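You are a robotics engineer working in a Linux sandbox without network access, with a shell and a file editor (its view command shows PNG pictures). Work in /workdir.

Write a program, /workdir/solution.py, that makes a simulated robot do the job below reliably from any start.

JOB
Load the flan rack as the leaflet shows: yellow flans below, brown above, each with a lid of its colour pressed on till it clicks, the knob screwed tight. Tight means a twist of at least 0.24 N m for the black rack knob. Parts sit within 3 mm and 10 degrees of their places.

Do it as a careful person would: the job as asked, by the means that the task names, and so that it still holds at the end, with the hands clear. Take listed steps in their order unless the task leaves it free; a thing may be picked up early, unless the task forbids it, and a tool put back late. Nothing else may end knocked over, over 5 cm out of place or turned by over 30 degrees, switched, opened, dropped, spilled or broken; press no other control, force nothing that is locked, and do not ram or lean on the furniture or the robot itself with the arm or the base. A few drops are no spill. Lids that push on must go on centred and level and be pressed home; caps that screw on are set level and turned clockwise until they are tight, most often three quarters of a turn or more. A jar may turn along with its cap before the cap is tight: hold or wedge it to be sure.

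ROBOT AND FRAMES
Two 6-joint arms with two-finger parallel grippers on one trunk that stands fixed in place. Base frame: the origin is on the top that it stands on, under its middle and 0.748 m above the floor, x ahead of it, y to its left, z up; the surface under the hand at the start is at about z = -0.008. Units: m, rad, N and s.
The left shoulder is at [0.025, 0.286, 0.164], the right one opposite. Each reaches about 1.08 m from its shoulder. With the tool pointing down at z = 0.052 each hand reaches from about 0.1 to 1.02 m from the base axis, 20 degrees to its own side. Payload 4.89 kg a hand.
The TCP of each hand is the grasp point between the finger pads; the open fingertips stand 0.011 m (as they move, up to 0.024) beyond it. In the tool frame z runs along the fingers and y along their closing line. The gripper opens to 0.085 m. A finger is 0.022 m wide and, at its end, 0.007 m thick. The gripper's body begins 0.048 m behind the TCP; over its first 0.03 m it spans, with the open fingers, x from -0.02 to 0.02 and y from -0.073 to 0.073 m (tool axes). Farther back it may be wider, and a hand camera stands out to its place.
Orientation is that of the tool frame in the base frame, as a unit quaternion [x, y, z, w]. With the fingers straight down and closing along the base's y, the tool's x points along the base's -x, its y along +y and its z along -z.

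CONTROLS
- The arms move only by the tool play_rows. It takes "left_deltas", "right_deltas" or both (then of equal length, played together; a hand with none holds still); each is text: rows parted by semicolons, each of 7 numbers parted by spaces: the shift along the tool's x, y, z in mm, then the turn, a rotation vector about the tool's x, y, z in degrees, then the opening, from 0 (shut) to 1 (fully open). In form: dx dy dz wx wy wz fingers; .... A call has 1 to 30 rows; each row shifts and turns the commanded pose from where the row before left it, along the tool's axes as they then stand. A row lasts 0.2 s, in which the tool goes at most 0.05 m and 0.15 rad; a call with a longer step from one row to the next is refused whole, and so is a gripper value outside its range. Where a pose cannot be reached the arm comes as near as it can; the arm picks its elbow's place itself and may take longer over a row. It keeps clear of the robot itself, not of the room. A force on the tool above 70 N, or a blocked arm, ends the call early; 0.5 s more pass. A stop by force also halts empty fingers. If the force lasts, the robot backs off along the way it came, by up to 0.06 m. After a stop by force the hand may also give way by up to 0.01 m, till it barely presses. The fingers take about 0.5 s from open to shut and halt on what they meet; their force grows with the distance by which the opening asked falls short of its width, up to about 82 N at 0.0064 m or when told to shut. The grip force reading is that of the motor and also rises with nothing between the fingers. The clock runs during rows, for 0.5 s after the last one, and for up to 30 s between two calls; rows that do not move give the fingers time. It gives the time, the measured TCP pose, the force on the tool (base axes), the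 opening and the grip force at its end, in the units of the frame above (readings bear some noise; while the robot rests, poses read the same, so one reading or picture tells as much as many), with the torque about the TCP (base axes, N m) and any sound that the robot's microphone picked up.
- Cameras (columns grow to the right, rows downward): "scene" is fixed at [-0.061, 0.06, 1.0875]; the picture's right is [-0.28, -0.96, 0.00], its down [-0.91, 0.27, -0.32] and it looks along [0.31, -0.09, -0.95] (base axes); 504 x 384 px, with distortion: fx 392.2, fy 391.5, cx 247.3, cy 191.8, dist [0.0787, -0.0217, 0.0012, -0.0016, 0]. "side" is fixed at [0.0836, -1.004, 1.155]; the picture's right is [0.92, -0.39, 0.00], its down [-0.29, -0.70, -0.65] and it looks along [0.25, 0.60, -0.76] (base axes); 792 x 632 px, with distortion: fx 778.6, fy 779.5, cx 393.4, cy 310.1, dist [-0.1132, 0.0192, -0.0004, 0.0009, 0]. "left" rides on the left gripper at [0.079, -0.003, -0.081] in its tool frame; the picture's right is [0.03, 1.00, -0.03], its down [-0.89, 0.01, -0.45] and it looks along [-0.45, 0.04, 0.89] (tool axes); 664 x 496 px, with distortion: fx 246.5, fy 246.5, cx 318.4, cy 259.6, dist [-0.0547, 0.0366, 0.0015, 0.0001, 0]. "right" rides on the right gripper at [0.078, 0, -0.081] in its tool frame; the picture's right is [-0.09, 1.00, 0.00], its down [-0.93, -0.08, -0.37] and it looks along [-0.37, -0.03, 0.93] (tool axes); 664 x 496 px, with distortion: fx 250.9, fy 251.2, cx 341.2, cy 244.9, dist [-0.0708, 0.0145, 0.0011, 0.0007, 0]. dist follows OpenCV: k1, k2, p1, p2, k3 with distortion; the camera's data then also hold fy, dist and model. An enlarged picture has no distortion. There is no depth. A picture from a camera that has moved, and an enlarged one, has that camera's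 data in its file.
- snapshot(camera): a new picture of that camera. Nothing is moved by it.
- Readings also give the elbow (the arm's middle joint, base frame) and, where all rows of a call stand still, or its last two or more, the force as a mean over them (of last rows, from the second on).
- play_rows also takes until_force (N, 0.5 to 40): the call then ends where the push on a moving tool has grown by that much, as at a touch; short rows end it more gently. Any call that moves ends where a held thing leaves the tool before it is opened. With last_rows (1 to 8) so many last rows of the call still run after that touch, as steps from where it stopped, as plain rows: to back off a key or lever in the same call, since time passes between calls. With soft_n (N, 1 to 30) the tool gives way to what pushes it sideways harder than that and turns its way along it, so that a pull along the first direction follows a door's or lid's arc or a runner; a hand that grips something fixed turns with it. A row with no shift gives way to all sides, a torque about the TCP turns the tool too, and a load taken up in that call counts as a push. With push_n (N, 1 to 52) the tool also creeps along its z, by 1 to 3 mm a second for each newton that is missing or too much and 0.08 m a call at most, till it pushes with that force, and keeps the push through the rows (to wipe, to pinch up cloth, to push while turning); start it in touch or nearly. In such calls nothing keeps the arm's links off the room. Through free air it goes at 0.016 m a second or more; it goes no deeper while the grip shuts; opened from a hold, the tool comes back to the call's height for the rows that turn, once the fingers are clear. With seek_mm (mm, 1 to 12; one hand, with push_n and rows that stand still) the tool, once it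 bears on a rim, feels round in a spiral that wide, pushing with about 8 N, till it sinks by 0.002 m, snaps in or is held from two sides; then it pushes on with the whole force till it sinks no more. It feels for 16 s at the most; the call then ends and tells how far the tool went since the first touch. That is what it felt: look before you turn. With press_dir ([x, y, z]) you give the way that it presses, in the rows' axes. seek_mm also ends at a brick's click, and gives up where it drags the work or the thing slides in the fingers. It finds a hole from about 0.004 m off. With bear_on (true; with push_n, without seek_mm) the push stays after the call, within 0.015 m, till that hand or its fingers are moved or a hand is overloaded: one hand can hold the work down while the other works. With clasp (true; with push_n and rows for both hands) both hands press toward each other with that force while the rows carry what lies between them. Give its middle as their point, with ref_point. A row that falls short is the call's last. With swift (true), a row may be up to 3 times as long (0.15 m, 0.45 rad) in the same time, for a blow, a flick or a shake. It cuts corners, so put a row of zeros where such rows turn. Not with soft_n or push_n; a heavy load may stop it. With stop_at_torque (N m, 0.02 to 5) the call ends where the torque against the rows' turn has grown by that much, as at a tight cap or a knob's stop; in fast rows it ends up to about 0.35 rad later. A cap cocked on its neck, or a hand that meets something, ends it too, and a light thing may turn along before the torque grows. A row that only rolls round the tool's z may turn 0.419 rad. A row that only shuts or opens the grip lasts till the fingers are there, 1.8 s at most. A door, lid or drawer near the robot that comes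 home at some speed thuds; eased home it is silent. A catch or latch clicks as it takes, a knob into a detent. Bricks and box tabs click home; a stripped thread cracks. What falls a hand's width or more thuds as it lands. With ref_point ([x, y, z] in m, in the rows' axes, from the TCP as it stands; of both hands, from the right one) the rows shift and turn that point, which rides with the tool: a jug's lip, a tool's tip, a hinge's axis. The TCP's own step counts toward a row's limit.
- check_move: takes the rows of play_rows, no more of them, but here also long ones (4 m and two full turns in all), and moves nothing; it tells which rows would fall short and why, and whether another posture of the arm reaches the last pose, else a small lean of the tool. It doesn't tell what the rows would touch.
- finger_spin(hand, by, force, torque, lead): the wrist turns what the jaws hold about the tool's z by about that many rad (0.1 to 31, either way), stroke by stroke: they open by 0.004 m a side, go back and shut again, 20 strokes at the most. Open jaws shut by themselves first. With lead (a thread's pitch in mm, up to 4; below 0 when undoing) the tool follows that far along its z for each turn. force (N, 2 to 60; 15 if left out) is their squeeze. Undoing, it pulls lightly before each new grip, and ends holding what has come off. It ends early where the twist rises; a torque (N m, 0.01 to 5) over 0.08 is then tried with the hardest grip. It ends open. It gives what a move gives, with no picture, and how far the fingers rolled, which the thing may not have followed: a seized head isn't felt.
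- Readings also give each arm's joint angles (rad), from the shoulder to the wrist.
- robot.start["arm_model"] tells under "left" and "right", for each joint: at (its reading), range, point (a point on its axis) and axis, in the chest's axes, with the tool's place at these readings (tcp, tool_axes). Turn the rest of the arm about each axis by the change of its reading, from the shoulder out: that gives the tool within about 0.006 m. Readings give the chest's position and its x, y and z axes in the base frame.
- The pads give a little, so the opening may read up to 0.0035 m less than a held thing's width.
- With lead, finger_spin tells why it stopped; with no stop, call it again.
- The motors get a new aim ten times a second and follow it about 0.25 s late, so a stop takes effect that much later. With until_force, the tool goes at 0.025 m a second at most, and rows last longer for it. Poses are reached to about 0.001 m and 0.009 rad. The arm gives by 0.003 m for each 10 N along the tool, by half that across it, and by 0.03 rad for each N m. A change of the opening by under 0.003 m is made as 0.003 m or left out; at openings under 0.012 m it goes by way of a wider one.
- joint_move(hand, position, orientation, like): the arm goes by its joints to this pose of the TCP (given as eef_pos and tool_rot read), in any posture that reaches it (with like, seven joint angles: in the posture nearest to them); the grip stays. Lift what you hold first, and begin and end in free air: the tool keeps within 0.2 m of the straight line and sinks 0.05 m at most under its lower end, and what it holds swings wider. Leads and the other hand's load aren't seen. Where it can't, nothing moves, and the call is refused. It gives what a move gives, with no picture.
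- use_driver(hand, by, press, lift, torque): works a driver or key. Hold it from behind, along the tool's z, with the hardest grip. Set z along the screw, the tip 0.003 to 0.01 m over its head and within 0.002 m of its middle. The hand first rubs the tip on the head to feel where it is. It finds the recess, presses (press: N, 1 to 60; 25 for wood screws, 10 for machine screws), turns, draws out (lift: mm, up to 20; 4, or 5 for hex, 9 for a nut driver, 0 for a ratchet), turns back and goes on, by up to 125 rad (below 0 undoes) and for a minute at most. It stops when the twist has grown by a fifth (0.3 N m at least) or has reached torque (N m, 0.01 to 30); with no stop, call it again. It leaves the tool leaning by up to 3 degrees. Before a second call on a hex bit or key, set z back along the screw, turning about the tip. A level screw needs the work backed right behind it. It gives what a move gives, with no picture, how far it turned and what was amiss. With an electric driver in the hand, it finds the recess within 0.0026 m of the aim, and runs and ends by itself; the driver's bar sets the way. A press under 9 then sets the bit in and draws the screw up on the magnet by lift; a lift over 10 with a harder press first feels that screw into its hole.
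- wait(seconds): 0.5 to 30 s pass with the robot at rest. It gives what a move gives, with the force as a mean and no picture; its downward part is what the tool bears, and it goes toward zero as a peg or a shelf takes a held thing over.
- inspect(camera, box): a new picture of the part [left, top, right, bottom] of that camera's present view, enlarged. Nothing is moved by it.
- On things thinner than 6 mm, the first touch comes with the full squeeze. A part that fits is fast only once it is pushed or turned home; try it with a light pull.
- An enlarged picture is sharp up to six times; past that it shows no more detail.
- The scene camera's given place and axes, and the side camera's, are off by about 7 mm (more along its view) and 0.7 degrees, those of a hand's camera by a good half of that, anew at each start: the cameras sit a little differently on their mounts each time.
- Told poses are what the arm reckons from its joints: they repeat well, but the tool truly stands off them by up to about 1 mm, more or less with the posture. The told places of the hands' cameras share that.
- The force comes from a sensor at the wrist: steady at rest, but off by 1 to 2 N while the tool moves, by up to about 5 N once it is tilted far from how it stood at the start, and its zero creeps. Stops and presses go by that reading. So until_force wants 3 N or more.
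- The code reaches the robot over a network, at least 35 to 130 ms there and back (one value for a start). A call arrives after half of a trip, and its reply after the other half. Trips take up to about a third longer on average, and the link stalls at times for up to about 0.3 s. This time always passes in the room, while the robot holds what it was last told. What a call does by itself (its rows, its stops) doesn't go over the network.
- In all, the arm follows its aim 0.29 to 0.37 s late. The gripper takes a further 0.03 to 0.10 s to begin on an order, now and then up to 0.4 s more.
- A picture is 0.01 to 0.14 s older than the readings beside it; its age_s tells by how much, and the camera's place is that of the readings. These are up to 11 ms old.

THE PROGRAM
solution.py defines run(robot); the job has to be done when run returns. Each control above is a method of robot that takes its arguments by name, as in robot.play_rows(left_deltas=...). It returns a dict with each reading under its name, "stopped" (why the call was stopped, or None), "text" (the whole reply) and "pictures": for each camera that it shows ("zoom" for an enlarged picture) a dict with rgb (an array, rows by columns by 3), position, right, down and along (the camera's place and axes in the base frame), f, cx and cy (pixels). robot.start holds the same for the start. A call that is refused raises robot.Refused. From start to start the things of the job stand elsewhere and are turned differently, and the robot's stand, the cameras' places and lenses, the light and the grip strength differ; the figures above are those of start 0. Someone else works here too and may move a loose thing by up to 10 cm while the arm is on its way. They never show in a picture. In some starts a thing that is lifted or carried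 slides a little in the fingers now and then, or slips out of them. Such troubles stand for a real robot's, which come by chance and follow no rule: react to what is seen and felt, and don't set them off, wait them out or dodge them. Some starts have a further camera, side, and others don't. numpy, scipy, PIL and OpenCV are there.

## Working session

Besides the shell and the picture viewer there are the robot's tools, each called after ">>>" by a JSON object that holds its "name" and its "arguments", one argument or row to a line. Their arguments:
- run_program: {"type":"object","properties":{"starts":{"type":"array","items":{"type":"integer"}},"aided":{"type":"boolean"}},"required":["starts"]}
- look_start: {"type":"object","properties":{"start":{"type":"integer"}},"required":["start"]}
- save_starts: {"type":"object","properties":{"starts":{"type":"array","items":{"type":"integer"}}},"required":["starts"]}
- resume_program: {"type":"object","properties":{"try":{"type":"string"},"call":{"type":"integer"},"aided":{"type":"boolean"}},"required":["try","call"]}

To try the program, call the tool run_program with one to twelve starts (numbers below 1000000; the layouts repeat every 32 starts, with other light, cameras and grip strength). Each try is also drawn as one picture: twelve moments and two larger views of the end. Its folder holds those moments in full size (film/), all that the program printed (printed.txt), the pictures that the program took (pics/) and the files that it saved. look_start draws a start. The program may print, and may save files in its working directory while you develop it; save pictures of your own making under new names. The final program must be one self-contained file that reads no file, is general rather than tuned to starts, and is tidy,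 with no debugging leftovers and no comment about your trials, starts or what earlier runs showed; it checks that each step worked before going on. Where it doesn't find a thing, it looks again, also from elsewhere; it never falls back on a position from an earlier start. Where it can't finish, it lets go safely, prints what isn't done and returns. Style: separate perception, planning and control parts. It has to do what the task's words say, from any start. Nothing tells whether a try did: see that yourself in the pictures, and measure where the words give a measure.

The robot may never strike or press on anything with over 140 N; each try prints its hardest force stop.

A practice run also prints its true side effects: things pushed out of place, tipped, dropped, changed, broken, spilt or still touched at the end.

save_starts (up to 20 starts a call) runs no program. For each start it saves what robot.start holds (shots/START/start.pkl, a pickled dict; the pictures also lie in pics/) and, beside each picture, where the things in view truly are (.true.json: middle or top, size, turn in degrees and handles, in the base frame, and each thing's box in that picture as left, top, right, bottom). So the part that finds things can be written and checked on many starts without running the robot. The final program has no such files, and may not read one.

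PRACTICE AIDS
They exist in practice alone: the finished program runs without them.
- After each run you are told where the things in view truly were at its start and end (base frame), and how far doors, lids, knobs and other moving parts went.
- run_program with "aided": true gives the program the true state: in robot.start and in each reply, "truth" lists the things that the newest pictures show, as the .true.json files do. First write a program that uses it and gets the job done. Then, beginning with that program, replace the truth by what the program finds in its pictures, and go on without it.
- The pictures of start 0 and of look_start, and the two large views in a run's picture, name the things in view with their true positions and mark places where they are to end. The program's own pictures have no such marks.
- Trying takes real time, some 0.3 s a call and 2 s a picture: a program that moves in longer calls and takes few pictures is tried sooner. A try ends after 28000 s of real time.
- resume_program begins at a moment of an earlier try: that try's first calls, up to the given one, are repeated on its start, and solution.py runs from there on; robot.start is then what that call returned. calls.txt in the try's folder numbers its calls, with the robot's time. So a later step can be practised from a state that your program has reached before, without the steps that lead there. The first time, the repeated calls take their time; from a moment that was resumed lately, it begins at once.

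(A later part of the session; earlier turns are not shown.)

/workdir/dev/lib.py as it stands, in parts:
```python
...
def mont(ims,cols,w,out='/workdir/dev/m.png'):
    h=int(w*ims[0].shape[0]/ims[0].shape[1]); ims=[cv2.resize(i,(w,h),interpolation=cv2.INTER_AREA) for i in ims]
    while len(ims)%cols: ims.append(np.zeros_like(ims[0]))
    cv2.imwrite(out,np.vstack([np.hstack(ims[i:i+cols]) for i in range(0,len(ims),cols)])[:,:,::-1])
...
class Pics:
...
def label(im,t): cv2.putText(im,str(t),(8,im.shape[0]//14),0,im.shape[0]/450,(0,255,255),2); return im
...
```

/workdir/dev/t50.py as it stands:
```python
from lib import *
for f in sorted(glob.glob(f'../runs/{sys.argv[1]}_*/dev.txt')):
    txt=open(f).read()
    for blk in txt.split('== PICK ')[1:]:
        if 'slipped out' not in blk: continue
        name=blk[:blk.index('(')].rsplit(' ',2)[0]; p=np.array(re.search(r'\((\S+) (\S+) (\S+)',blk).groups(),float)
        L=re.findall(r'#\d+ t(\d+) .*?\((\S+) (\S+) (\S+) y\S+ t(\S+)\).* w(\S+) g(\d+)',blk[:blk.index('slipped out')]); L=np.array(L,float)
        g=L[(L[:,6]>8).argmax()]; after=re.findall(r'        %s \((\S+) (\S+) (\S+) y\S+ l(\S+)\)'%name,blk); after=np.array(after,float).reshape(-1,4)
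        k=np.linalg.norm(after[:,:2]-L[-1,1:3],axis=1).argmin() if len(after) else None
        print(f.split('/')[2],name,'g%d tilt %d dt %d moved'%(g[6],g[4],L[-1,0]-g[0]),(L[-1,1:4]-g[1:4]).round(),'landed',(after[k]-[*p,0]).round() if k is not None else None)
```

```bash
cd /workdir && cat dev/wrap.py | head -70; grep -n "PRINT\|== PICK" runs/034_start36/dev.txt | cut -c1-150; sed -n '/#15[0-9]/,/#163/p' runs/034_start36/dev.txt | cut -c1-170 | head -40
```

```text
# ---------------------------------------------------------------- dev wrapper
import pickle, time, traceback, base64, zlib, re as _re
np.set_printoptions(precision=2, suppress=True, linewidth=220)
_LOGF = open('dev.txt', 'w'); _PICS = []; _ST = dict(n=0, t=0)
def log(*a):
    _LOGF.write(' '.join(map(str, a)) + '\n'); _LOGF.flush()
def ps(P):
    return '(%.1f %.1f %.1f y%.1f l%.1f)' % (*P.p / MM, P.yaw / DEG, P.lean / DEG)
def hs(P):
    return '(%.1f %.1f %.1f y%.1f t%.1f)' % (*P.p / MM, np.arctan2(-P.R[0, 1], P.R[1, 1]) / DEG, 180 - P.lean / DEG)
class Spy:
    def __init__(s, r):
        s.r = r; s.start = r.start; s.Refused = r.Refused
    def __getattr__(s, name):
        def call(**k):
            _ST['n'] += 1
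            short = {a: (v.count(';') + 1 if a.endswith('deltas') else v) for a, v in k.items()}
            try: o = getattr(s.r, name)(**k)
            except s.Refused as e:
                log('#%d' % _ST['n'], name, short, 'REFUSED', e); raise
            if name in ('snapshot', 'inspect'): return o
            if name == 'check_move':
                if 'every row' not in o['text']: log('#%d' % _ST['n'], name, short, o['text'])
                return o
            side = k.get('hand') or ('left' if 'left_deltas' in k else 'right')
            extra = [l for l in o['text'].split('\n') if l.strip() and not _re.match(r'(t:|left|right|chest|stopped|head pan|stops so far)', l)]
            P = Pose(o[side + '_eef_pos'], Rotation.from_quat(o[side + '_tool_rot']).as_matrix())
            log('#%d' % _ST['n'], 't%.0f' % o['t'], name if name != 'play_rows' else '', ' '.join('%s=%s' % (a.replace('_deltas', ''), np.round(v, 2) if not isinstance(v, (str, bool)) else v) for a, v in short.items()), hs(P),
                'F', np.array(o[side + '_contact_force']), 'T', np.array(o[side + '_wrist_torque']), 'w%.1f g%.0f' % (o[side + '_gripper_width'] / MM, o[side + '_grasp_force']),
                ('STOP<%s>' % o['stopped'].replace('the force on the tool changed by as much as was asked','touch').replace("; the commanded pose now lies on the row's line, as far along as the tool got",' ~').replace('stopped in ','')) if o['stopped'] else '', ' | '.join(extra))
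            return o
        return call
_look = Arm.look
def look(s, *a, **k):
    v = _look(s, *a, **k)
    _PICS.append(dict(n=_ST['n'], side=s.side, png=cv2.imencode('.png', v.rgb)[1].tobytes(), told=(v.told.p, v.told.R), err=(s.mount_error.p, s.mount_error.R), focal=v.focal,
                      middle=v.middle, dist=v.distortion, hand=(s.pose.p, s.pose.R), w=s.width, things=[]))
    v.index = len(_PICS) - 1
    log('#%d' % _ST['n'], 'pic', v.index, s.side, 'f%.0f' % v.focal[0])
    return v
Arm.look = look
def pack(t): return (t.kind, t.pose.p, t.pose.R, t.scale, t.colour, t.score)
def unpack(t): return Thing(t[0], Pose(t[1], t[2]), *t[3:])
def dump(): pickle.dump(_PICS, open('pics.pkl', 'wb'))
def spied(f):
    def run(robot):
        try: f(Spy(robot))
        except Exception:
            log(traceback.format_exc()); print(traceback.format_exc()[-600:])
        finally: dump()
    return run
59:== PICK tier right (449.1 -329.5 -1.6 y21.9 l0.0) cpu 31
88:== PICK yellow flan left (324.4 282.4 4.4 y-0.0 l0.0) cpu 39
116:== PICK yellow flan left (422.3 270.2 4.4 y0.0 l0.0) cpu 42
143:== PICK yellow flan left (364.5 186.6 4.4 y0.0 l0.0) cpu 44
172:== PICK yellow lid right (279.2 -288.7 4.4 y-0.0 l0.0) cpu 50
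208:== PICK yellow lid right (304.2 -122.7 4.4 y0.0 l0.0) cpu 57
222:PRINT Setback: the yellow lid slipped out of the fingers
280:== PICK yellow lid right (312.9 -192.7 4.4 y0.0 l0.0) cpu 83
313:== PICK yellow lid left (400.4 153.3 4.4 y-0.0 l0.0) cpu 87
320:PRINT Setback: the yellow lid is not where it was
377:== PICK yellow lid left (400.6 153.9 4.4 y0.0 l0.0) cpu 111
383:PRINT Setback: the yellow lid is not where it was
440:== PICK yellow lid left (400.4 153.4 4.4 y0.0 l0.0) cpu 135
538:PRINT Setback: the yellow lid does not go into its seat
599:== PICK yellow lid left (160.1 61.5 -1.6 y-0.0 l0.0) cpu 162
697:PRINT Setback: the yellow lid does not go into its seat
758:== PICK yellow lid left (162.5 60.9 -1.6 y0.0 l0.0) cpu 190
856:PRINT Setback: the yellow lid does not go into its seat
861:PRINT Not done: yellow lid not on the rack; tier not on the rack; brown flan not on the rack; brown lid not on the rack; guard not on the rack; kn
#150 t285  right=12 push_n=42 (345.2 69.2 82.3 y9.8 t0.2) F [-4.7 -5.8 41.5] T [-0.18  0.21  0.03] w0.0 g27  heard: snap
#151 t286  right=3 (343.9 67.9 104.7 y9.8 t0.2) F [ 0.1 -0.1 -0.2] T [ 0.03  0.01 -0.04] w0.0 g22  
    grasp yellow lid right (304.2 -122.7 27.0 y50.0 t0.0) op 67 cl 7.5 cost 2.9
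    grasp yellow lid right (312.3 -193.0 27.0 y-30.0 t0.0) op 67 cl 2.5 cost 4.4
== PICK yellow lid right (304.2 -122.7 4.4 y0.0 l0.0) cpu 57
    grasp yellow lid right (304.2 -122.7 27.0 y50.0 t0.0) op 67 cl 7.5 cost 2.9
#153 t293  right=13 (305.3 -122.8 92.4 y50.2 t0.3) F [ 0.2 -0.1  0.7] T [0.03 0.02 0.01] w67.2 g0  
#154 pic 40 right f234
#155 pic 41 right f1045
    locate yellow lid (303.0 -122.9 4.4 y0.0 l0.0) moved [-1.19 -0.17  0.  ] dyaw 0.0 score 0.85 sc 1.009
    grasp yellow lid right (303.0 -122.9 27.0 y50.0 t0.0) op 67 cl 6.6 cost 2.2
#156 t295  right=2 (303.9 -123.7 92.6 y50.2 t0.3) F [-0.1  0.3  0.3] T [-0.02 -0.03  0.  ] w67.2 g0  
#157 t299  right=15 until_force=5 (303.4 -123.3 26.2 y50.2 t0.3) F [0.2 0.  0.9] T [0.01 0.02 0.01] w67.2 g0  
#158 pic 42 right f842
    locate yellow lid (303.0 -122.8 4.4 y0.0 l0.0) moved [-0.02  0.15  0.  ] dyaw 0.0 score 0.84 sc 1.011
#159 t301  right=1 (303.5 -123.4 26.5 y50.2 t0.3) F [ 0.1 -0.1  0.6] T [0.02 0.03 0.  ] w54.9 g18  
#160 t302  right=3 (303.7 -123.5 41.4 y50.2 t0.1) F [ 0.1 -0.2 -0.5] T [ 0.04  0.01 -0.02] w54.9 g18  
#162 t306  right=20 (285.1 117.6 188.4 y90.5 t0.3) F [0.  0.7 0.6] T [-0.1   0.01  0.01] w51.4 g0 STOP<row 18 (right hand): the held thing left the tool; the commanded po
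PRINT Setback: the yellow lid slipped out of the fingers
#164 t311  right=18 (393.3 -263.0 279.1 y0.1 t9.8) F [0.6 0.4 0.3] T [-0.04  0.07  0.  ] w85.1 g0  
#165 pic 43 right f234
#167 t315  right=18 (403.2 -232.9 249.0 y90.0 t20.2) F [-1.1  1.1  1.2] T [-0.09 -0.17  0.05] w85.1 g0  
#168 pic 44 right f234
#170 t319  right=16 (359.5 -140.4 238.7 y164.8 t9.8) F [-0.1 -0.5  0.7] T [0.07 0.   0.  ] w85.1 g0  
#171 pic 45 right f234
#173 t325  right=26 (306.2 -62.4 215.9 y20.1 t10.0) F [-0.2 -0.7  0.3] T [ 0.1  -0.01  0.01] w85.1 g0  
#174 pic 46 right f234
#176 t331  right=22 (345.2 -47.0 229.3 y-80.0 t19.8) F [ 0.8 -1.5 -0.2] T [0.2  0.09 0.02] w85.1 g0  
#177 pic 47 right f234
#179 t335  right=18 (369.8 -380.0 280.0 y-0.0 t0.4) F [0.1 0.  0.2] T [0.01 0.03 0.  ] w85.1 g0  
#181 t338  left=9 (396.3 254.9 279.0 y0.0 t9.8) F [0.5 0.1 0.3] T [ 0.    0.09 -0.03] w85.1 g0  
#182 pic 48 left f250
#184 t342  left=18 (394.5 230.6 249.1 y-89.9 t19.8) F [ 0.4 -0.1  1.2] T [-0.02  0.08 -0.03] w85.1 g0  
#185 pic 49 left f250
#187 t346  left=16 (354.8 147.8 239.6 y-164.8 t10.2) F [0.4 0.3 0.6] T [-0.04  0.08 -0.05] w85.1 g0  
#188 pic 50 left f250
#190 t352  left=26 (306.0 53.4 217.6 y-20.2 t9.9) F [0.5 0.7 0.8] T [-0.07  0.13 -0.05] w85.1 g0  
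#191 pic 51 left f250
#193 t358  left=22 (354.1 47.5 228.6 y80.0 t20.1) F [0.5 0.3 0.2] T [-0.03  0.07 -0.05] w85.1 g0  
#194 pic 52 left f250
```

```bash
cd /workdir && cat dev/lib.py; for s in 61 56; do grep -n "PRINT\|== PICK" runs/034_start$s/dev.txt | cut -c1-150; done
```

```text
import glob,pickle,json,sys,time,re
for _f in sorted(glob.glob('/workdir/src/*.py')): exec(compile(open(_f).read(),_f,'exec'))
np.set_printoptions(precision=2,suppress=True,linewidth=200)
def truth(s):
    T={}
    for f in glob.glob(f'/workdir/shots/{s%32}/pics/*.true.json'):
        for t in json.load(open(f))['things']: T[(t['name'],tuple(t['centre']))]=t
    out=[]
    sc=np.mean([t['size'][0]/.1349*.5+t['size'][2]/.1482*.5 for t in T.values() if t['name']=='rack foot'])
    for t in T.values():
        k=t['name'].split()[-1]; c='' if k not in('flan','lid') else 'yellow' if t['name'].split()[0] in('egg','yellow') else 'brown'
        out.append(Thing(k,Pose.upright([*t['centre'][:2],t['foot_top_z'][0]],t['yaw']*DEG),sc,c,t['tilt']))
    return out
def mont(ims,cols,w,out='/workdir/dev/m.png'):
    h=int(w*ims[0].shape[0]/ims[0].shape[1]); ims=[cv2.resize(i,(w,h),interpolation=cv2.INTER_AREA) for i in ims]
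    while len(ims)%cols: ims.append(np.zeros_like(ims[0]))
    cv2.imwrite(out,np.vstack([np.hstack(ims[i:i+cols]) for i in range(0,len(ims),cols)])[:,:,::-1])
def logview(e,m=Pose()): return View(e['pic'],m,Pose(e['p'],Rotation.from_quat(e['q']).as_matrix()),e['w'])
def draw(v,things,k=2,col=(255,0,0),others=None):
    im=cv2.resize(v.rgb,None,fx=k,fy=k,interpolation=cv2.INTER_CUBIC)
    for t in things:
        P=t.pose.outward(t.shape.points*t.scale); F=t.shape.facing@t.pose.R.T
        ok=((v.camera.p-P)*F).sum(1)>=0
        ok&=v.sees(P,t,[o for o in (others or []) if o is not t])
        for u in (v.project(P)[ok]+.5)*k-.5:
            cv2.circle(im,(int(round(u[0])),int(round(u[1]))),0 if k<2 else 1,col,-1)
    return im
def survey(s,zoom=False):
    L=pickle.load(open(f'/workdir/runs/006_start{s}/log.pkl','rb')); C=pickle.load(open('/workdir/dev/cal6.pkl','rb'))
    return {side:[logview(e,Pose(*C[s,side][:2])) for e in L if e['side']==side and e['tag'].endswith('_z')==zoom] for side in('right','left')},(C[s,'right'][2]+C[s,'left'][2])/2
def unpack(t): return Thing(t[0], Pose(t[1], t[2]), *t[3:])
def ps(P): return '(%.1f %.1f %.1f y%.1f l%.1f)' % (*P.p / MM, P.yaw / DEG, P.lean / DEG)
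class Pics:
    def __init__(s,run): s.L=pickle.load(open(glob.glob(f'/workdir/runs/{run}*/pics.pkl')[0] if '_' not in run else f'/workdir/runs/{run}/pics.pkl','rb'))
    def __len__(s): return len(s.L)
    def __getitem__(s,i):
        e=s.L[i]; p,R=e['told']
        err=[x['err'] for x in s.L if x['side']==e['side']][-1]
        pic=dict(rgb=cv2.imdecode(np.frombuffer(e['png'],np.uint8),1),position=p,right=R[:,0],down=R[:,1],along=R[:,2],f=e['focal'][0],fy=e['focal'][1],cx=e['middle'][0]+.5,cy=e['middle'][1]+.5,dist=e['dist'])
        v=View(pic,Pose(*err),Pose(*e['hand']),e['w']); v.things=[unpack(t) for t in e['things']]; v.index=i; v.side=e['side']; return v
def label(im,t): cv2.putText(im,str(t),(8,im.shape[0]//14),0,im.shape[0]/450,(0,255,255),2); return im
def crop(v,ts,c,r,k=4):
    im=draw(v,ts,k,(0,255,0)); u=(v.project(c)+.5)*k; h=int(r*v.focal[0]/v.camera.inward(c)[2]*k)
    return cv2.getRectSubPix(im,(2*h,2*h),tuple(map(float,u)))
def surveys(pat='/workdir/runs/02[01]_*'):
    for f in sorted(glob.glob(pat)):
        s=int(re.search(r'start(\d+)',f)[1]); P=Pics(f.split('/')[-1]); z=float(re.search(r'STOCK table (\S+)',open(f+'/dev.txt').read())[1])*MM
        yield s,[P[i] for i in range(10)],z
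    if '02[01]' in pat:
        for s in (15,17,19,21,24,29):
            V,z=survey(s); yield s,V['right']+V['left'],z
def ortho(V,z,step=2*MM,c=(0.38,0),half=(.42,.8)):
    g=ground_grid(np.array([*c,z]),half,step); best=np.zeros(g.shape[:2]); im=np.zeros((*g.shape[:2],3),np.uint8)
    for v in V:
        w=unit(v.camera.p-g)[...,2]*v.sees(g); k=w>best; im[k]=sample(v.rgb,v.project(g))[k]; best=np.maximum(best,w)
    return g,im
def full_scene(s):
    z,fx,walls,trays=pickle.load(open('/workdir/dev/fix.pkl','rb'))[s]
    sc=Scene(); sc.table,sc.fixtures,sc.walls,sc.trays=z,fx,[Pose(*w) for w in walls],[(Pose(p,R),h) for p,R,h in trays]
    f=[t for t in truth(s) if t.kind=='foot'][0]; f.pose=Pose.upright([*f.pose.p[:2],z],f.pose.yaw+90*DEG)
    sc.rack=[f,replace(f,kind='post')]
    for kind,col,n in LEAFLET:
        for seat in sc.open_seats(kind): sc.rack.append(Thing(kind,seat.raised(-8*MM*(kind=='knob')),f.scale,col))
    return sc
def scene_at(run,k):
    txt=open(f'/workdir/runs/{run}/dev.txt').read(); P=Pics(run)
    m=list(re.finditer(r'  RACK .*\n(?:.*\n)*?  STOCK table (\S+) scale (\S+).*\n((?:      .*\n)+)',txt))[k]
    V=[P[int(i)] for i in re.findall(r' pic (\d+)',txt[:m.start()])[-10:]]
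    sc=Scene(); sc.table=float(m[1])*MM; sc.find_fixtures(V)
    for r,c,kind,x,y,z,w in re.findall(r' ([R ]) (\w+ )?(\w+) \((\S+) (\S+) (\S+) y(\S+) l',m[3]):
        (sc.rack if r=='R' else sc.loose).append(Thing(kind,Pose.upright(np.array([x,y,z],float)*MM,float(w)*DEG),float(m[2]),c.strip()))
    return sc,V
def hp(x,y,z,yaw,t): return Pose(np.array([x,y,z])*MM,hand_rotation(yaw*DEG,t*DEG))
61:== PICK tier left (533.7 171.8 -2.2 y56.6 l0.0) cpu 31
90:== PICK yellow flan left (379.3 130.9 3.8 y-0.0 l0.0) cpu 43
117:== PICK yellow flan left (276.0 208.0 3.8 y-0.0 l0.0) cpu 46
143:== PICK yellow flan left (384.7 214.2 3.8 y0.0 l0.0) cpu 49
156:PRINT Setback: the yellow flan slipped out of the fingers
215:== PICK yellow flan left (387.3 215.4 3.8 y-0.0 l0.0) cpu 74
244:== PICK yellow lid right (244.5 -330.1 3.8 y-0.0 l0.0) cpu 78
259:PRINT Setback: the yellow lid slipped out of the fingers
321:== PICK yellow lid right (262.9 -250.3 3.8 y-0.0 l0.0) cpu 106
358:== PICK yellow lid right (271.7 -289.9 9.3 y-0.1 l9.4) cpu 112
362:PRINT Setback: the yellow lid is not where it was
422:== PICK yellow lid right (280.3 -317.8 7.8 y-0.0 l15.2) cpu 138
531:PRINT Setback: the yellow lid does not go into its seat
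594:== PICK yellow lid right (293.3 -468.1 3.8 y0.0 l0.0) cpu 169
634:== PICK yellow lid right (420.4 -359.4 -2.2 y-0.0 l0.0) cpu 175
730:PRINT Setback: the yellow lid does not go into its seat
731:PRINT Setback: there is no room to put the yellow lid down
732:PRINT Setback: there is no room to put the yellow lid down
733:PRINT Setback: there is no room to put the yellow lid down
734:PRINT Setback: there is no room to put the yellow lid down
735:PRINT While withdrawing: there is no room to put the yellow lid down
739:PRINT Not done: yellow lid not on the rack; tier not on the rack; brown flan not on the rack; brown lid not on the rack; guard not on the rack; kn
61:== PICK tier left (518.2 160.9 -7.8 y9.9 l0.0) cpu 33
92:== PICK yellow flan right (388.4 60.8 -1.8 y-0.0 l0.0) cpu 43
122:== PICK yellow flan left (312.9 221.7 -1.8 y0.0 l0.0) cpu 47
151:== PICK yellow flan right (261.9 78.9 -1.8 y-0.0 l0.0) cpu 49
184:== PICK yellow lid right (251.2 -443.6 -1.8 y-0.0 l0.0) cpu 53
219:== PICK yellow lid right (220.5 -284.2 -1.8 y0.0 l0.0) cpu 59
253:== PICK yellow lid right (327.7 -363.8 -1.8 y0.0 l0.0) cpu 63
291:== PICK tier right (493.4 -429.6 -7.8 y9.8 l0.0) cpu 67
320:== PICK brown flan left (304.4 135.6 -1.8 y-0.0 l0.0) cpu 77
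348:== PICK brown flan left (384.9 220.0 -1.8 y-0.0 l0.0) cpu 79
361:PRINT Setback: the brown flan slipped out of the fingers
422:== PICK brown flan left (397.8 149.9 -1.8 y-0.0 l0.0) cpu 99
436:PRINT Setback: the brown flan slipped out of the fingers
497:== PICK brown flan right (286.6 -596.0 -1.5 y-0.2 l14.7) cpu 117
505:PRINT Setback: the brown flan is not where it was
565:== PICK brown flan left (398.4 146.3 -1.8 y-0.0 l0.0) cpu 133
592:== PICK brown flan right (533.9 -266.4 -7.8 y0.0 l0.0) cpu 136
602:PRINT Setback: the fingers have no room round the brown flan
660:== PICK brown flan right (284.9 -597.5 -7.8 y0.0 l0.0) cpu 156
668:PRINT Setback: the brown flan is not where it was
726:== PICK brown flan right (535.3 -274.4 -2.1 y-0.1 l21.1) cpu 172
741:PRINT Setback: the fingers have no room round the brown flan
799:== PICK brown flan right (274.1 -592.1 -1.2 y0.6 l17.8) cpu 192
805:PRINT Setback: the brown flan is not where it was
863:== PICK brown flan right (534.1 -266.2 -7.8 y0.0 l0.0) cpu 210
874:PRINT Setback: the fingers have no room round the brown flan
876:PRINT Not done: brown flan not on the rack; brown lid not on the rack; guard not on the rack; knob not on the rack
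```

```bash
cd /workdir && sed -n '313,320p;440,470p' runs/034_start36/dev.txt | cut -c1-170; echo; sed -n '244,259p;358,362p;422,445p' runs/034_start61/dev.txt | cut -c1-170; echo; sed -n '355,361p;430,436p;592,602p' runs/034_start56/dev.txt | cut -c1-170
```

```text
== PICK yellow lid left (400.4 153.3 4.4 y-0.0 l0.0) cpu 87
#235 t445  right=21 (369.7 -379.8 280.1 y-0.1 t0.2) F [0.5 0.1 0.4] T [0.  0.1 0. ] w0.0 g28  
    grasp yellow lid left (400.4 153.3 27.0 y-0.0 t0.0) op 67 cl 7.7 cost 2.4
#237 t449  left=13 (400.2 153.1 91.0 y-0.0 t0.2) F [0.3 0.1 0.7] T [-0.01  0.06 -0.03] w67.2 g0  
#238 pic 63 left f250
#239 pic 64 left f1039
    locate yellow lid (401.9 153.8 4.4 y-0.0 l0.0) moved [1.53 0.49 0.  ] dyaw 0.0 score 0.38 sc 1.014
PRINT Setback: the yellow lid is not where it was
== PICK yellow lid left (400.4 153.4 4.4 y0.0 l0.0) cpu 135
    grasp yellow lid left (400.4 153.4 27.0 y0.0 t0.0) op 67 cl 7.2 cost 2.9
#343 t646  left=27 (400.4 153.2 92.3 y-0.1 t0.2) F [ 0.5 -0.7  0.5] T [ 0.12  0.1  -0.02] w67.2 g0  
#344 pic 97 left f250
#345 pic 98 left f1039
    locate yellow lid (401.9 153.9 4.4 y0.0 l0.0) moved [1.5  0.51 0.  ] dyaw 0.0 score 0.39 sc 1.016
    grasp yellow lid left (401.9 153.9 26.9 y0.0 t0.0) op 68 cl 8.7 cost 2.3
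#346 t648  left=2 (401.8 154.1 92.1 y-0.1 t0.2) F [ 0.3 -0.8  0.5] T [ 0.12  0.08 -0.03] w67.2 g0  
#347 t652  left=15 until_force=5 (402.0 154.0 27.7 y-0.1 t0.2) F [ 0.9 -0.8  1.1] T [ 0.1   0.15 -0.04] w67.2 g0  
#348 pic 99 left f825
    locate yellow lid (399.8 153.9 8.8 y0.3 l8.0) moved [-2.06 -0.01  4.41] dyaw 0.3 score 0.48 sc 1.008
#349 t654  left=4 until_force=5 (400.5 156.8 31.7 y0.4 t8.0) F [ 0.9 -0.9  0.3] T [ 0.12  0.15 -0.06] w67.2 g0  
#350 t655  left=1 (400.5 156.9 31.8 y0.4 t8.0) F [ 0.8 -0.8  0.8] T [ 0.13  0.15 -0.05] w55.6 g22  
#351 t656  left=3 (400.4 157.0 46.6 y0.4 t8.0) F [ 1.  -0.5  0.3] T [ 0.07  0.16 -0.08] w55.6 g22  
#353 t662  left=25 (272.5 41.9 149.6 y-110.1 t0.6) F [ 1.4 -0.4  0.9] T [ 0.04  0.21 -0.04] w55.6 g22  
#354 pic 100 left f326
    held yellow lid moved [0.49 0.14 0.02] turn [-0.12  0.27  0.  ] score 0.46
    rack (300.4 75.5 -1.6 y-9.3 l0.0) 0.76
    flan moved [0.9  0.03 0.  ] 0.69
    place (272.5 40.3 71.4 y-109.9 t0.6) op 67 cl 6.7 seat (273.0 40.7 48.2 y-110.0 l0.0) held [ 0.79  0.36 23.18]
#355 t666  left=4 until_force=8 (272.6 41.2 84.5 y-110.1 t0.6) F [ 0.8 -0.7  1.1] T [ 0.08  0.16 -0.05] w55.6 g21  
#356 t667  left=11 until_force=4 soft_n=1 (273.4 40.4 79.1 y-110.1 t0.6) F [ 0.6 -0.5  2.6] T [ 0.08  0.09 -0.04] w55.6 g22 STOP<row 6 (left hand): touch ~> 
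    lowered to 7.7
#357 t669  left=4 (273.3 39.5 82.2 y-110.1 t0.7) F [ 0.5 -0.7  0.7] T [ 0.08  0.08 -0.03] w55.6 g22  
#358 t670  left=9 until_force=4 soft_n=1 (273.7 39.3 79.1 y-110.1 t0.6) F [ 0.1 -0.5  2. ] T [ 0.08  0.01 -0.01] w55.6 g21 STOP<row 4 (left hand): touch ~> 
    lowered to 7.7
#359 t672  left=4 (271.9 40.6 82.3 y-110.1 t0.6) F [ 0.8 -1.   0.5] T [ 0.14  0.14 -0.03] w55.6 g22  
#360 t673  left=9 until_force=4 soft_n=1 (271.5 40.5 79.2 y-110.1 t0.6) F [ 0.7 -0.5  1.7] T [ 0.06  0.12 -0.08] w55.6 g22 STOP<row 4 (left hand): touch ~> 
    lowered to 7.8
#361 t674  left=4 (273.0 41.5 82.3 y-110.1 t0.6) F [ 0.9 -0.6  0.5] T [ 0.1   0.12 -0.06] w55.6 g22  
#362 t676  left=9 until_force=4 soft_n=1 (273.6 41.1 79.2 y-110.1 t0.6) F [ 0.2 -0.5  1.6] T [ 0.04  0.03 -0.04] w55.6 g22 STOP<row 4 (left hand): touch ~> 

== PICK yellow lid right (244.5 -330.1 3.8 y-0.0 l0.0) cpu 78
#189 t370  left=19 (368.7 380.2 279.1 y0.1 t0.1) F [ 0.  -0.5  0. ] T [ 0.1  -0.03  0.02] w65.5 g0  
    grasp yellow lid right (246.4 -329.7 28.4 y10.0 t15.0) op 68 cl 4.1 cost 3.5
#191 t374  right=11 (262.4 -326.3 91.9 y9.9 t14.8) F [-0.4  0.8  0.8] T [-0.08 -0.04  0.04] w67.9 g0  
#192 pic 55 right f226
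#193 pic 56 right f957
    locate yellow lid (243.0 -330.8 3.8 y-0.0 l0.0) moved [-1.52 -0.69  0.  ] dyaw 0.0 score 0.90 sc 1.030
    grasp yellow lid right (244.8 -330.4 28.3 y10.0 t15.0) op 69 cl 5.5 cost 3.0
#194 t376  right=2 (260.9 -326.8 91.6 y9.8 t15.2) F [-0.1  0.8  0.9] T [-0.08 -0.02  0.03] w67.9 g0  
#195 t380  right=15 until_force=5 (244.6 -330.4 28.0 y9.8 t15.2) F [-0.4  1.4  1. ] T [-0.15 -0.07  0.05] w67.9 g0  
#196 pic 57 right f729
    locate yellow lid (242.9 -330.6 3.8 y-0.0 l0.0) moved [-0.14  0.21  0.  ] dyaw 0.0 score 0.86 sc 1.030
#197 t382  right=1 (244.7 -330.4 28.2 y9.8 t15.2) F [-0.2  1.3  1.1] T [-0.17 -0.05  0.06] w56.3 g26  
#198 t383  right=3 (243.7 -330.1 42.6 y9.8 t15.2) F [-0.9  0.7  0.4] T [-0.07 -0.1   0.04] w56.3 g26  
#200 t385  right=15 (295.2 -253.2 87.1 y9.9 t15.3) F [-0.8  0.8  1.3] T [-0.06 -0.12  0.05] w52.5 g0 STOP<row 7 (right hand): the held thing left the tool; the commanded 
PRINT Setback: the yellow lid slipped out of the fingers
== PICK yellow lid right (271.7 -289.9 9.3 y-0.1 l9.4) cpu 112
    grasp yellow lid right (275.4 -293.7 33.3 y-10.5 t22.1) op 68 cl 10.3 cost 4.8
#279 t545  right=26 (297.2 -304.7 93.7 y-10.5 t22.3) F [-0.1  0.6  1.5] T [-0.08 -0.04  0.04] w68.7 g0  
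#280 pic 79 right f226
PRINT Setback: the yellow lid is not where it was
== PICK yellow lid right (280.3 -317.8 7.8 y-0.0 l15.2) cpu 138
#332 t648  left=30 (377.4 367.7 279.7 y-7.1 t0.6) F [-0.4 -0.5  0.2] T [ 0.09 -0.07  0.01] w85.3 g0  
#333 t650  left=5 (369.7 380.2 280.7 y-0.2 t0.1) F [ 0.  -0.4  0.3] T [ 0.06 -0.01  0.03] w85.3 g0  
    grasp yellow lid right (280.6 -311.3 31.8 y0.1 t15.2) op 68 cl 2.8 cost 5.3
#335 t654  right=11 (281.6 -294.9 94.8 y-0.0 t15.2) F [-0.1  0.7  1.6] T [-0.02 -0.01  0.02] w68.4 g0  
#336 pic 96 right f226
#337 pic 97 right f983
    locate yellow lid (285.0 -318.7 3.8 y-0.0 l0.0) moved [ 4.71 -0.86 -3.95] dyaw 0.0 score 0.49 sc 1.031
    grasp yellow lid right (285.0 -313.2 33.0 y90.0 t40.0) op 69 cl 0.5 cost 18.3
#339 t661  right=21 (285.1 -271.4 83.7 y90.0 t40.3) F [-0.6  0.5  2. ] T [ 0.17 -0.01  0.03] w68.4 g0  
#340 pic 98 right f226
#341 pic 99 right f985
    locate yellow lid (279.9 -316.6 12.4 y-0.2 l10.7) moved [-5.04  2.12  8.59] dyaw -0.1 score 0.65 sc 1.023
    grasp yellow lid right (278.3 -310.7 36.2 y80.3 t24.5) op 68 cl 5.0 cost 4.2
#343 t665  right=9 (276.5 -283.7 95.4 y80.2 t24.3) F [-0.3  0.7  1.6] T [ 0.03 -0.02  0.01] w68.4 g0  
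#344 pic 100 right f226
#345 pic 101 right f957
    locate yellow lid (279.8 -317.0 13.0 y-0.4 l12.2) moved [-0.16 -0.46  0.54] dyaw -0.2 score 0.65 sc 1.023
#346 t666  right=2 (276.5 -283.8 95.4 y80.3 t24.3) F [-0.6  0.3  1.3] T [ 0.05 -0.06  0.03] w68.4 g0  
#347 t670  right=15 until_force=5 (278.2 -310.5 37.1 y80.3 t24.3) F [-0.2  1.5  1.7] T [-0.05 -0.01  0.01] w68.4 g0  
#348 pic 102 right f734
    locate yellow lid (279.9 -317.4 12.1 y-0.2 l14.2) moved [ 0.08 -0.34 -0.88] dyaw 0.2 score 0.68 sc 1.023
#349 t672  right=3 until_force=5 (275.6 -310.2 35.5 y80.9 t26.9) F [-0.2  0.7  1.9] T [0.06 0.02 0.  ] w68.4 g0  
#350 t673  right=1 (275.6 -310.2 35.5 y80.9 t26.9) F [-0.2  0.7  1.7] T [0.05 0.01 0.  ] w56.0 g19  

#252 t467  left=14 until_force=5 (384.9 220.0 48.0 y-29.8 t0.1) F [ 0.1 -0.5  0.6] T [0.06 0.03 0.01] w65.2 g0  
#253 pic 65 left f815
    locate brown flan (384.9 219.7 -1.8 y-0.0 l0.0) moved [ 0.05 -0.5   0.  ] dyaw 0.0 score 0.82 sc 1.017
#254 t468  left=1 (384.8 220.0 48.2 y-30.3 t0.1) F [-0.3  0.1  0. ] T [-0.01 -0.01  0.  ] w50.4 g16  
#255 t469  left=3 (384.4 220.1 63.3 y-30.3 t0.1) F [ 0.1  0.1 -1. ] T [-0.02  0.02 -0.01] w50.4 g16  
#257 t472  left=17 (317.7 23.1 170.2 y-30.3 t0.3) F [ 0.   0.2 -0.5] T [-0.06  0.03 -0.01] w47.6 g0 STOP<row 12 (left hand): the held thing left the tool; the commanded p
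PRINT Setback: the brown flan slipped out of the fingers
#316 t578  left=15 until_force=5 (398.6 149.8 47.4 y90.0 t0.0) F [0.5 0.2 0.4] T [-0.05  0.08  0.01] w65.2 g0  
#317 pic 84 left f810
    locate brown flan (397.4 149.5 -1.8 y-0.0 l0.0) moved [-0.31 -0.03  0.  ] dyaw 0.0 score 0.80 sc 1.017
#318 t579  left=1 (398.7 149.8 47.5 y90.0 t0.0) F [0.2 0.3 0.3] T [-0.04  0.03  0.  ] w50.4 g17  
#319 t580  left=3 (398.6 149.9 62.4 y90.0 t0.0) F [ 0.5  0.  -2.2] T [ 0.    0.09 -0.01] w50.4 g16  
#321 t582  left=23 (398.0 149.8 145.9 y90.0 t0.2) F [ 0.2  0.3 -0.3] T [-0.05  0.05 -0.01] w47.6 g0 STOP<row 4 (left hand): the held thing left the tool; the commanded po
PRINT Setback: the brown flan slipped out of the fingers
== PICK brown flan right (533.9 -266.4 -7.8 y0.0 l0.0) cpu 136
#450 t803  left=21 (369.7 379.7 281.0 y0.1 t0.1) F [-0.8 -0.8 -0.3] T [ 0.11 -0.12 -0.02] w64.7 g0  
    grasp brown flan right (533.9 -266.4 42.2 y-10.0 t0.0) op 65 cl -8.2 cost 34.0
#452 t807  right=11 (534.0 -266.0 107.4 y-9.9 t0.1) F [ 0.5 -0.9  0.4] T [0.11 0.05 0.  ] w65.2 g0  
#453 pic 124 right f245
#454 pic 125 right f1056
    locate brown flan (530.2 -262.4 -7.8 y0.0 l0.0) moved [-3.64  3.96  0.  ] dyaw 0.0 score 0.44 sc 1.022
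    grasp brown flan right (530.2 -262.4 42.1 y-10.0 t0.0) op 65 cl -7.7 cost 33.2
    grasp brown flan right (530.2 -262.4 42.1 y-10.0 t0.0) op 65 cl -7.7 cost 33.2
    grasp brown flan right (530.2 -262.4 42.1 y-10.0 t0.0) op 65 cl -7.7 cost 33.2
PRINT Setback: the fingers have no room round the brown flan
```

```bash
cd /workdir/dev && export OMP_NUM_THREADS=1 OPENBLAS_NUM_THREADS=1 && cat > sr.py <<'E'
from lib import *
ims=[]
for a in sys.argv[4:]:
    s,i=a.split(':'); v=Pics(f'{sys.argv[1]}_start{s}')[int(i)]
    ims.append(label(v.rgb.copy(),a))
mont(ims,int(sys.argv[2]),int(sys.argv[3]))
E
python sr.py 034 3 520 36:41 36:64 36:99 61:97 61:101 61:96 56:125 56:80 56:98
```

```text
(no output)
```

View /workdir/dev/m.png

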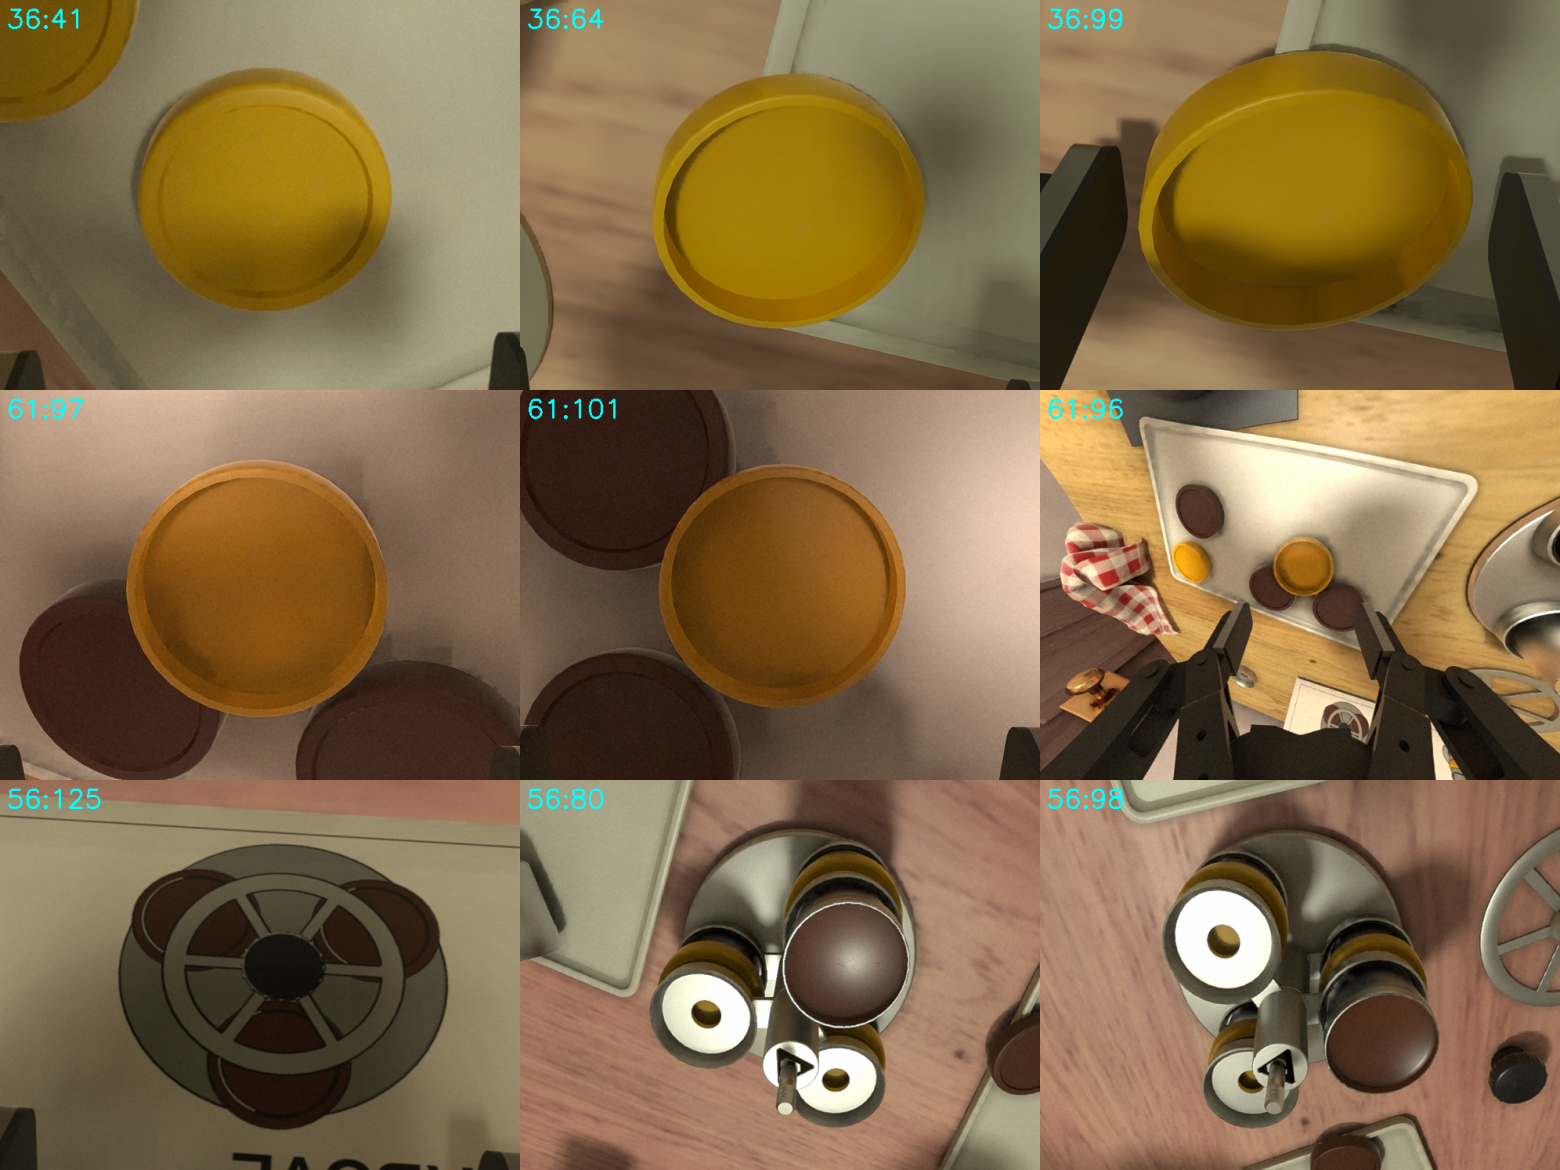

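```bash
cd /workdir/dev && export OMP_NUM_THREADS=1 OPENBLAS_NUM_THREADS=1 && python sr.py 034 2 700 56:74 56:75 56:76 56:77; python t50.py '03*' 2>&1 | tail -40
```

```text
030_start0 tier g63 tilt 0 dt 3 moved [ -0.   0. 135.] landed [-360.  322.   47.    5.]
030_start37 yellow flan g20 tilt 0 dt 3 moved [  1.  -3. 115.] landed [-6.  8.  0.  0.]
030_start37 brown flan g20 tilt 15 dt 3 moved [  0.  -0. 175.] landed [ 0. -1.  0.  0.]
030_start58 tier g31 tilt 40 dt 4 moved [ -0.  -0. 139.] landed [-1.  7.  0.  0.]
033_start33 yellow flan g24 tilt 0 dt 2 moved [-0.  0. 14.] landed [-1. -0.  0.  0.]
033_start47 yellow flan g21 tilt 0 dt 2 moved [ 0. -0. 15.] landed [0. 0. 0. 0.]
034_start36 yellow lid g18 tilt 0 dt 5 moved [-18. 241. 162.] landed [ 96. 276.   0.   0.]
034_start56 brown flan g16 tilt 0 dt 4 moved [ -67. -197.  122.] landed [ 13. -70.   0.   0.]
034_start56 brown flan g17 tilt 0 dt 3 moved [-1.  0. 98.] landed [ 1. -4.  0.  0.]
034_start61 yellow flan g16 tilt 0 dt 3 moved [  0.  -0. 107.] landed [3. 1. 0. 0.]
034_start61 yellow lid g26 tilt 15 dt 3 moved [50. 77. 59.] landed [18. 80.  0.  0.]
```

View /workdir/dev/m.png

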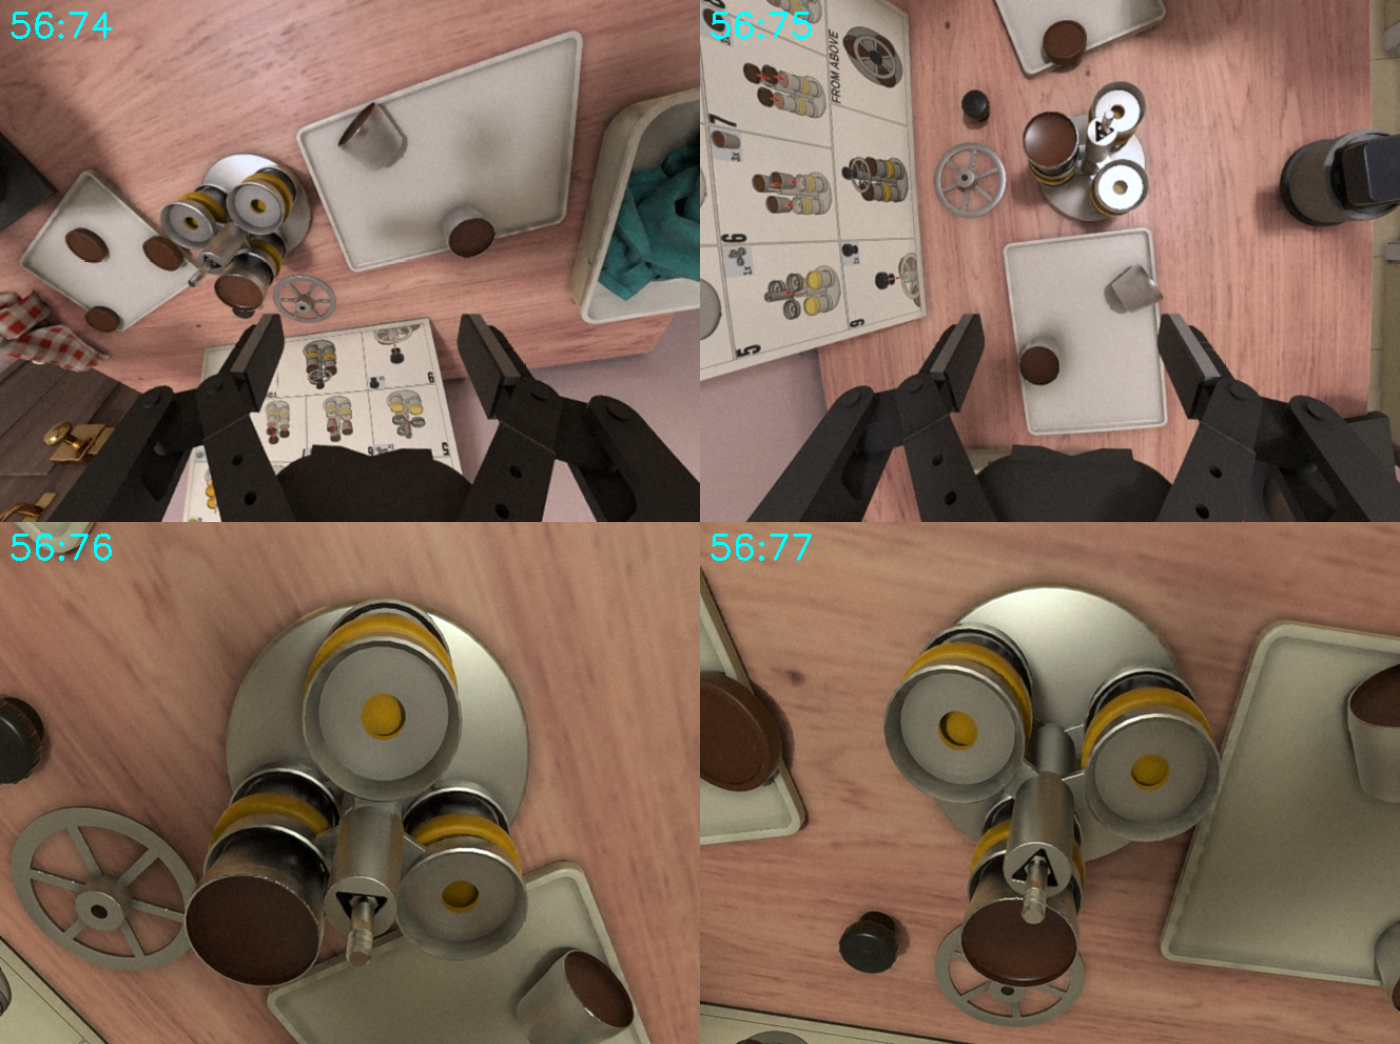

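```bash
cd /workdir/dev && export OMP_NUM_THREADS=1 OPENBLAS_NUM_THREADS=1 && python t50.py '0[12]*' 2>&1 | tail -40; ls /workdir/runs | cut -c1-3 | uniq -c | tr '\n' ' '; cat y1.py | head -40; cat build.py ed.py; sed -n 274,284p ../src/b_perception.py
```

```text
020_start0 yellow flan g23 tilt 13 dt 3 moved [ 10. -18.  76.] landed [ 2. -0.  0.  0.]
021_start11 brown lid g19 tilt 0 dt 57 moved [-93. 350. 176.] landed [ 31. 271.   0.   0.]
022_start21 yellow flan g17 tilt 0 dt 3 moved [  8. -12.  94.] landed [1. 0. 0. 0.]
022_start4 brown flan g22 tilt 0 dt 4 moved [  56. -144.   78.] landed None
023_start7 guard g17 tilt 0 dt 3 moved [ -4.  -1. 118.] landed [1. 0. 0. 0.]
023_start9 brown flan g17 tilt 0 dt 1 moved [-1.  0. 15.] landed [-0.  0.  0.  0.]
028_start16 yellow lid g0 tilt 0 dt 17 moved [-114. -696. -238.] landed [-50. -44.   0.   0.]
028_start16 tier g24 tilt 0 dt 4 moved [-14.  39. 179.] landed [4. 2. 0. 0.]
028_start16 guard g19 tilt 0 dt 3 moved [ -1.  -0. 101.] landed [-1. -0.  0.  0.]
028_start23 guard g17 tilt 0 dt 3 moved [ -0.   0. 132.] landed [-1. -0.  0.  0.]
      1 003       1 004      10 006       1 007       1 008       1 009       1 010       1 011       1 012       1 013       1 014       1 015       1 016       1 017       1 018       2 019       2 020      12 021      12 022       4 023       1 024       1 025       1 026       1 027      12 028       1 029       8 030       1 031       1 032      12 033      12 034 
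def run(robot):
    arm = Arm(robot, 'right'); arm.track = lambda aim, st: setattr(arm, 'aim', aim)
    rng = np.random.default_rng(0); base = arm.aim.shifted([-.1, 0, 0])
    for k in range(8):
        goal = Pose(base.p + rng.uniform(-.04, .04, 3), hand_rotation(rng.uniform(0, 1)))
        arm.go(goal.raised(.065)); arm.go(goal); out = []
        e = lambda: out.append('%5.1f %4.1f' % tuple((arm.pose.p - goal.p)[:2] / MM))
        e(); arm.follow([arm.aim] * 2); e()
        arm.go(arm.aim.raised(-5 * MM), 2 * MM); e()
        for _ in range(2):
            arm.go(arm.aim.shifted((goal.p - arm.pose.p) * [1, 1, 0])); out.append('c'); e()
        for _ in range(3):
            arm.go(arm.aim.raised(-3 * MM), 2 * MM, **(dict(soft_n=1, until_force=4) if k % 2 else dict(until_force=4))); e()
        print(*out, sep=' |')
run = spied(run)
import sys,glob
parts=sorted(glob.glob('/workdir/src/*.py'))+(['/workdir/dev/wrap.py']+sys.argv[1:] if sys.argv[1:] else [])
open('/workdir/solution.py','w').write(''.join(open(p).read() for p in parts))
compile(open('/workdir/solution.py').read(),'solution.py','exec')
def sub(f,a,b,n=1):
    s=open(f).read(); assert s.count(a)>=1,(f,a); assert n==0 or s.count(a)==n,(f,a,s.count(a)); open(f,'w').write(s.replace(a,b))
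A,B,C,D,J=['/workdir/src/'+n for n in('a_geometry.py','b_perception.py','c_planning.py','d_control.py','e_job.py')]
Y='/workdir/dev/y0.py'; W='/workdir/dev/wrap.py'


def locate_held(thing, view, others):
    """The thing in the hand; it has slid or tipped in the fingers only if that matches clearly better."""
    still, = fit([thing], [view], slack(0.8, 0.1, 0.5, 1), others, 1 * MM)
    guesses = [thing.at(thing.pose.shifted(view.hand.R[:, 2] * slide * MM)) for slide in (0, -4, 4, 8)]
    slid, tipped = (best(fit([guess], [view], slack(3, 3, lean, 3), others, 2.5 * MM)[0] for guess in guesses)
                    for lean in (0, 5))
    return max((still, 0), (slid, 0.04), (tipped, 0.1), key=lambda option: option[0].score - option[1])[0]
```

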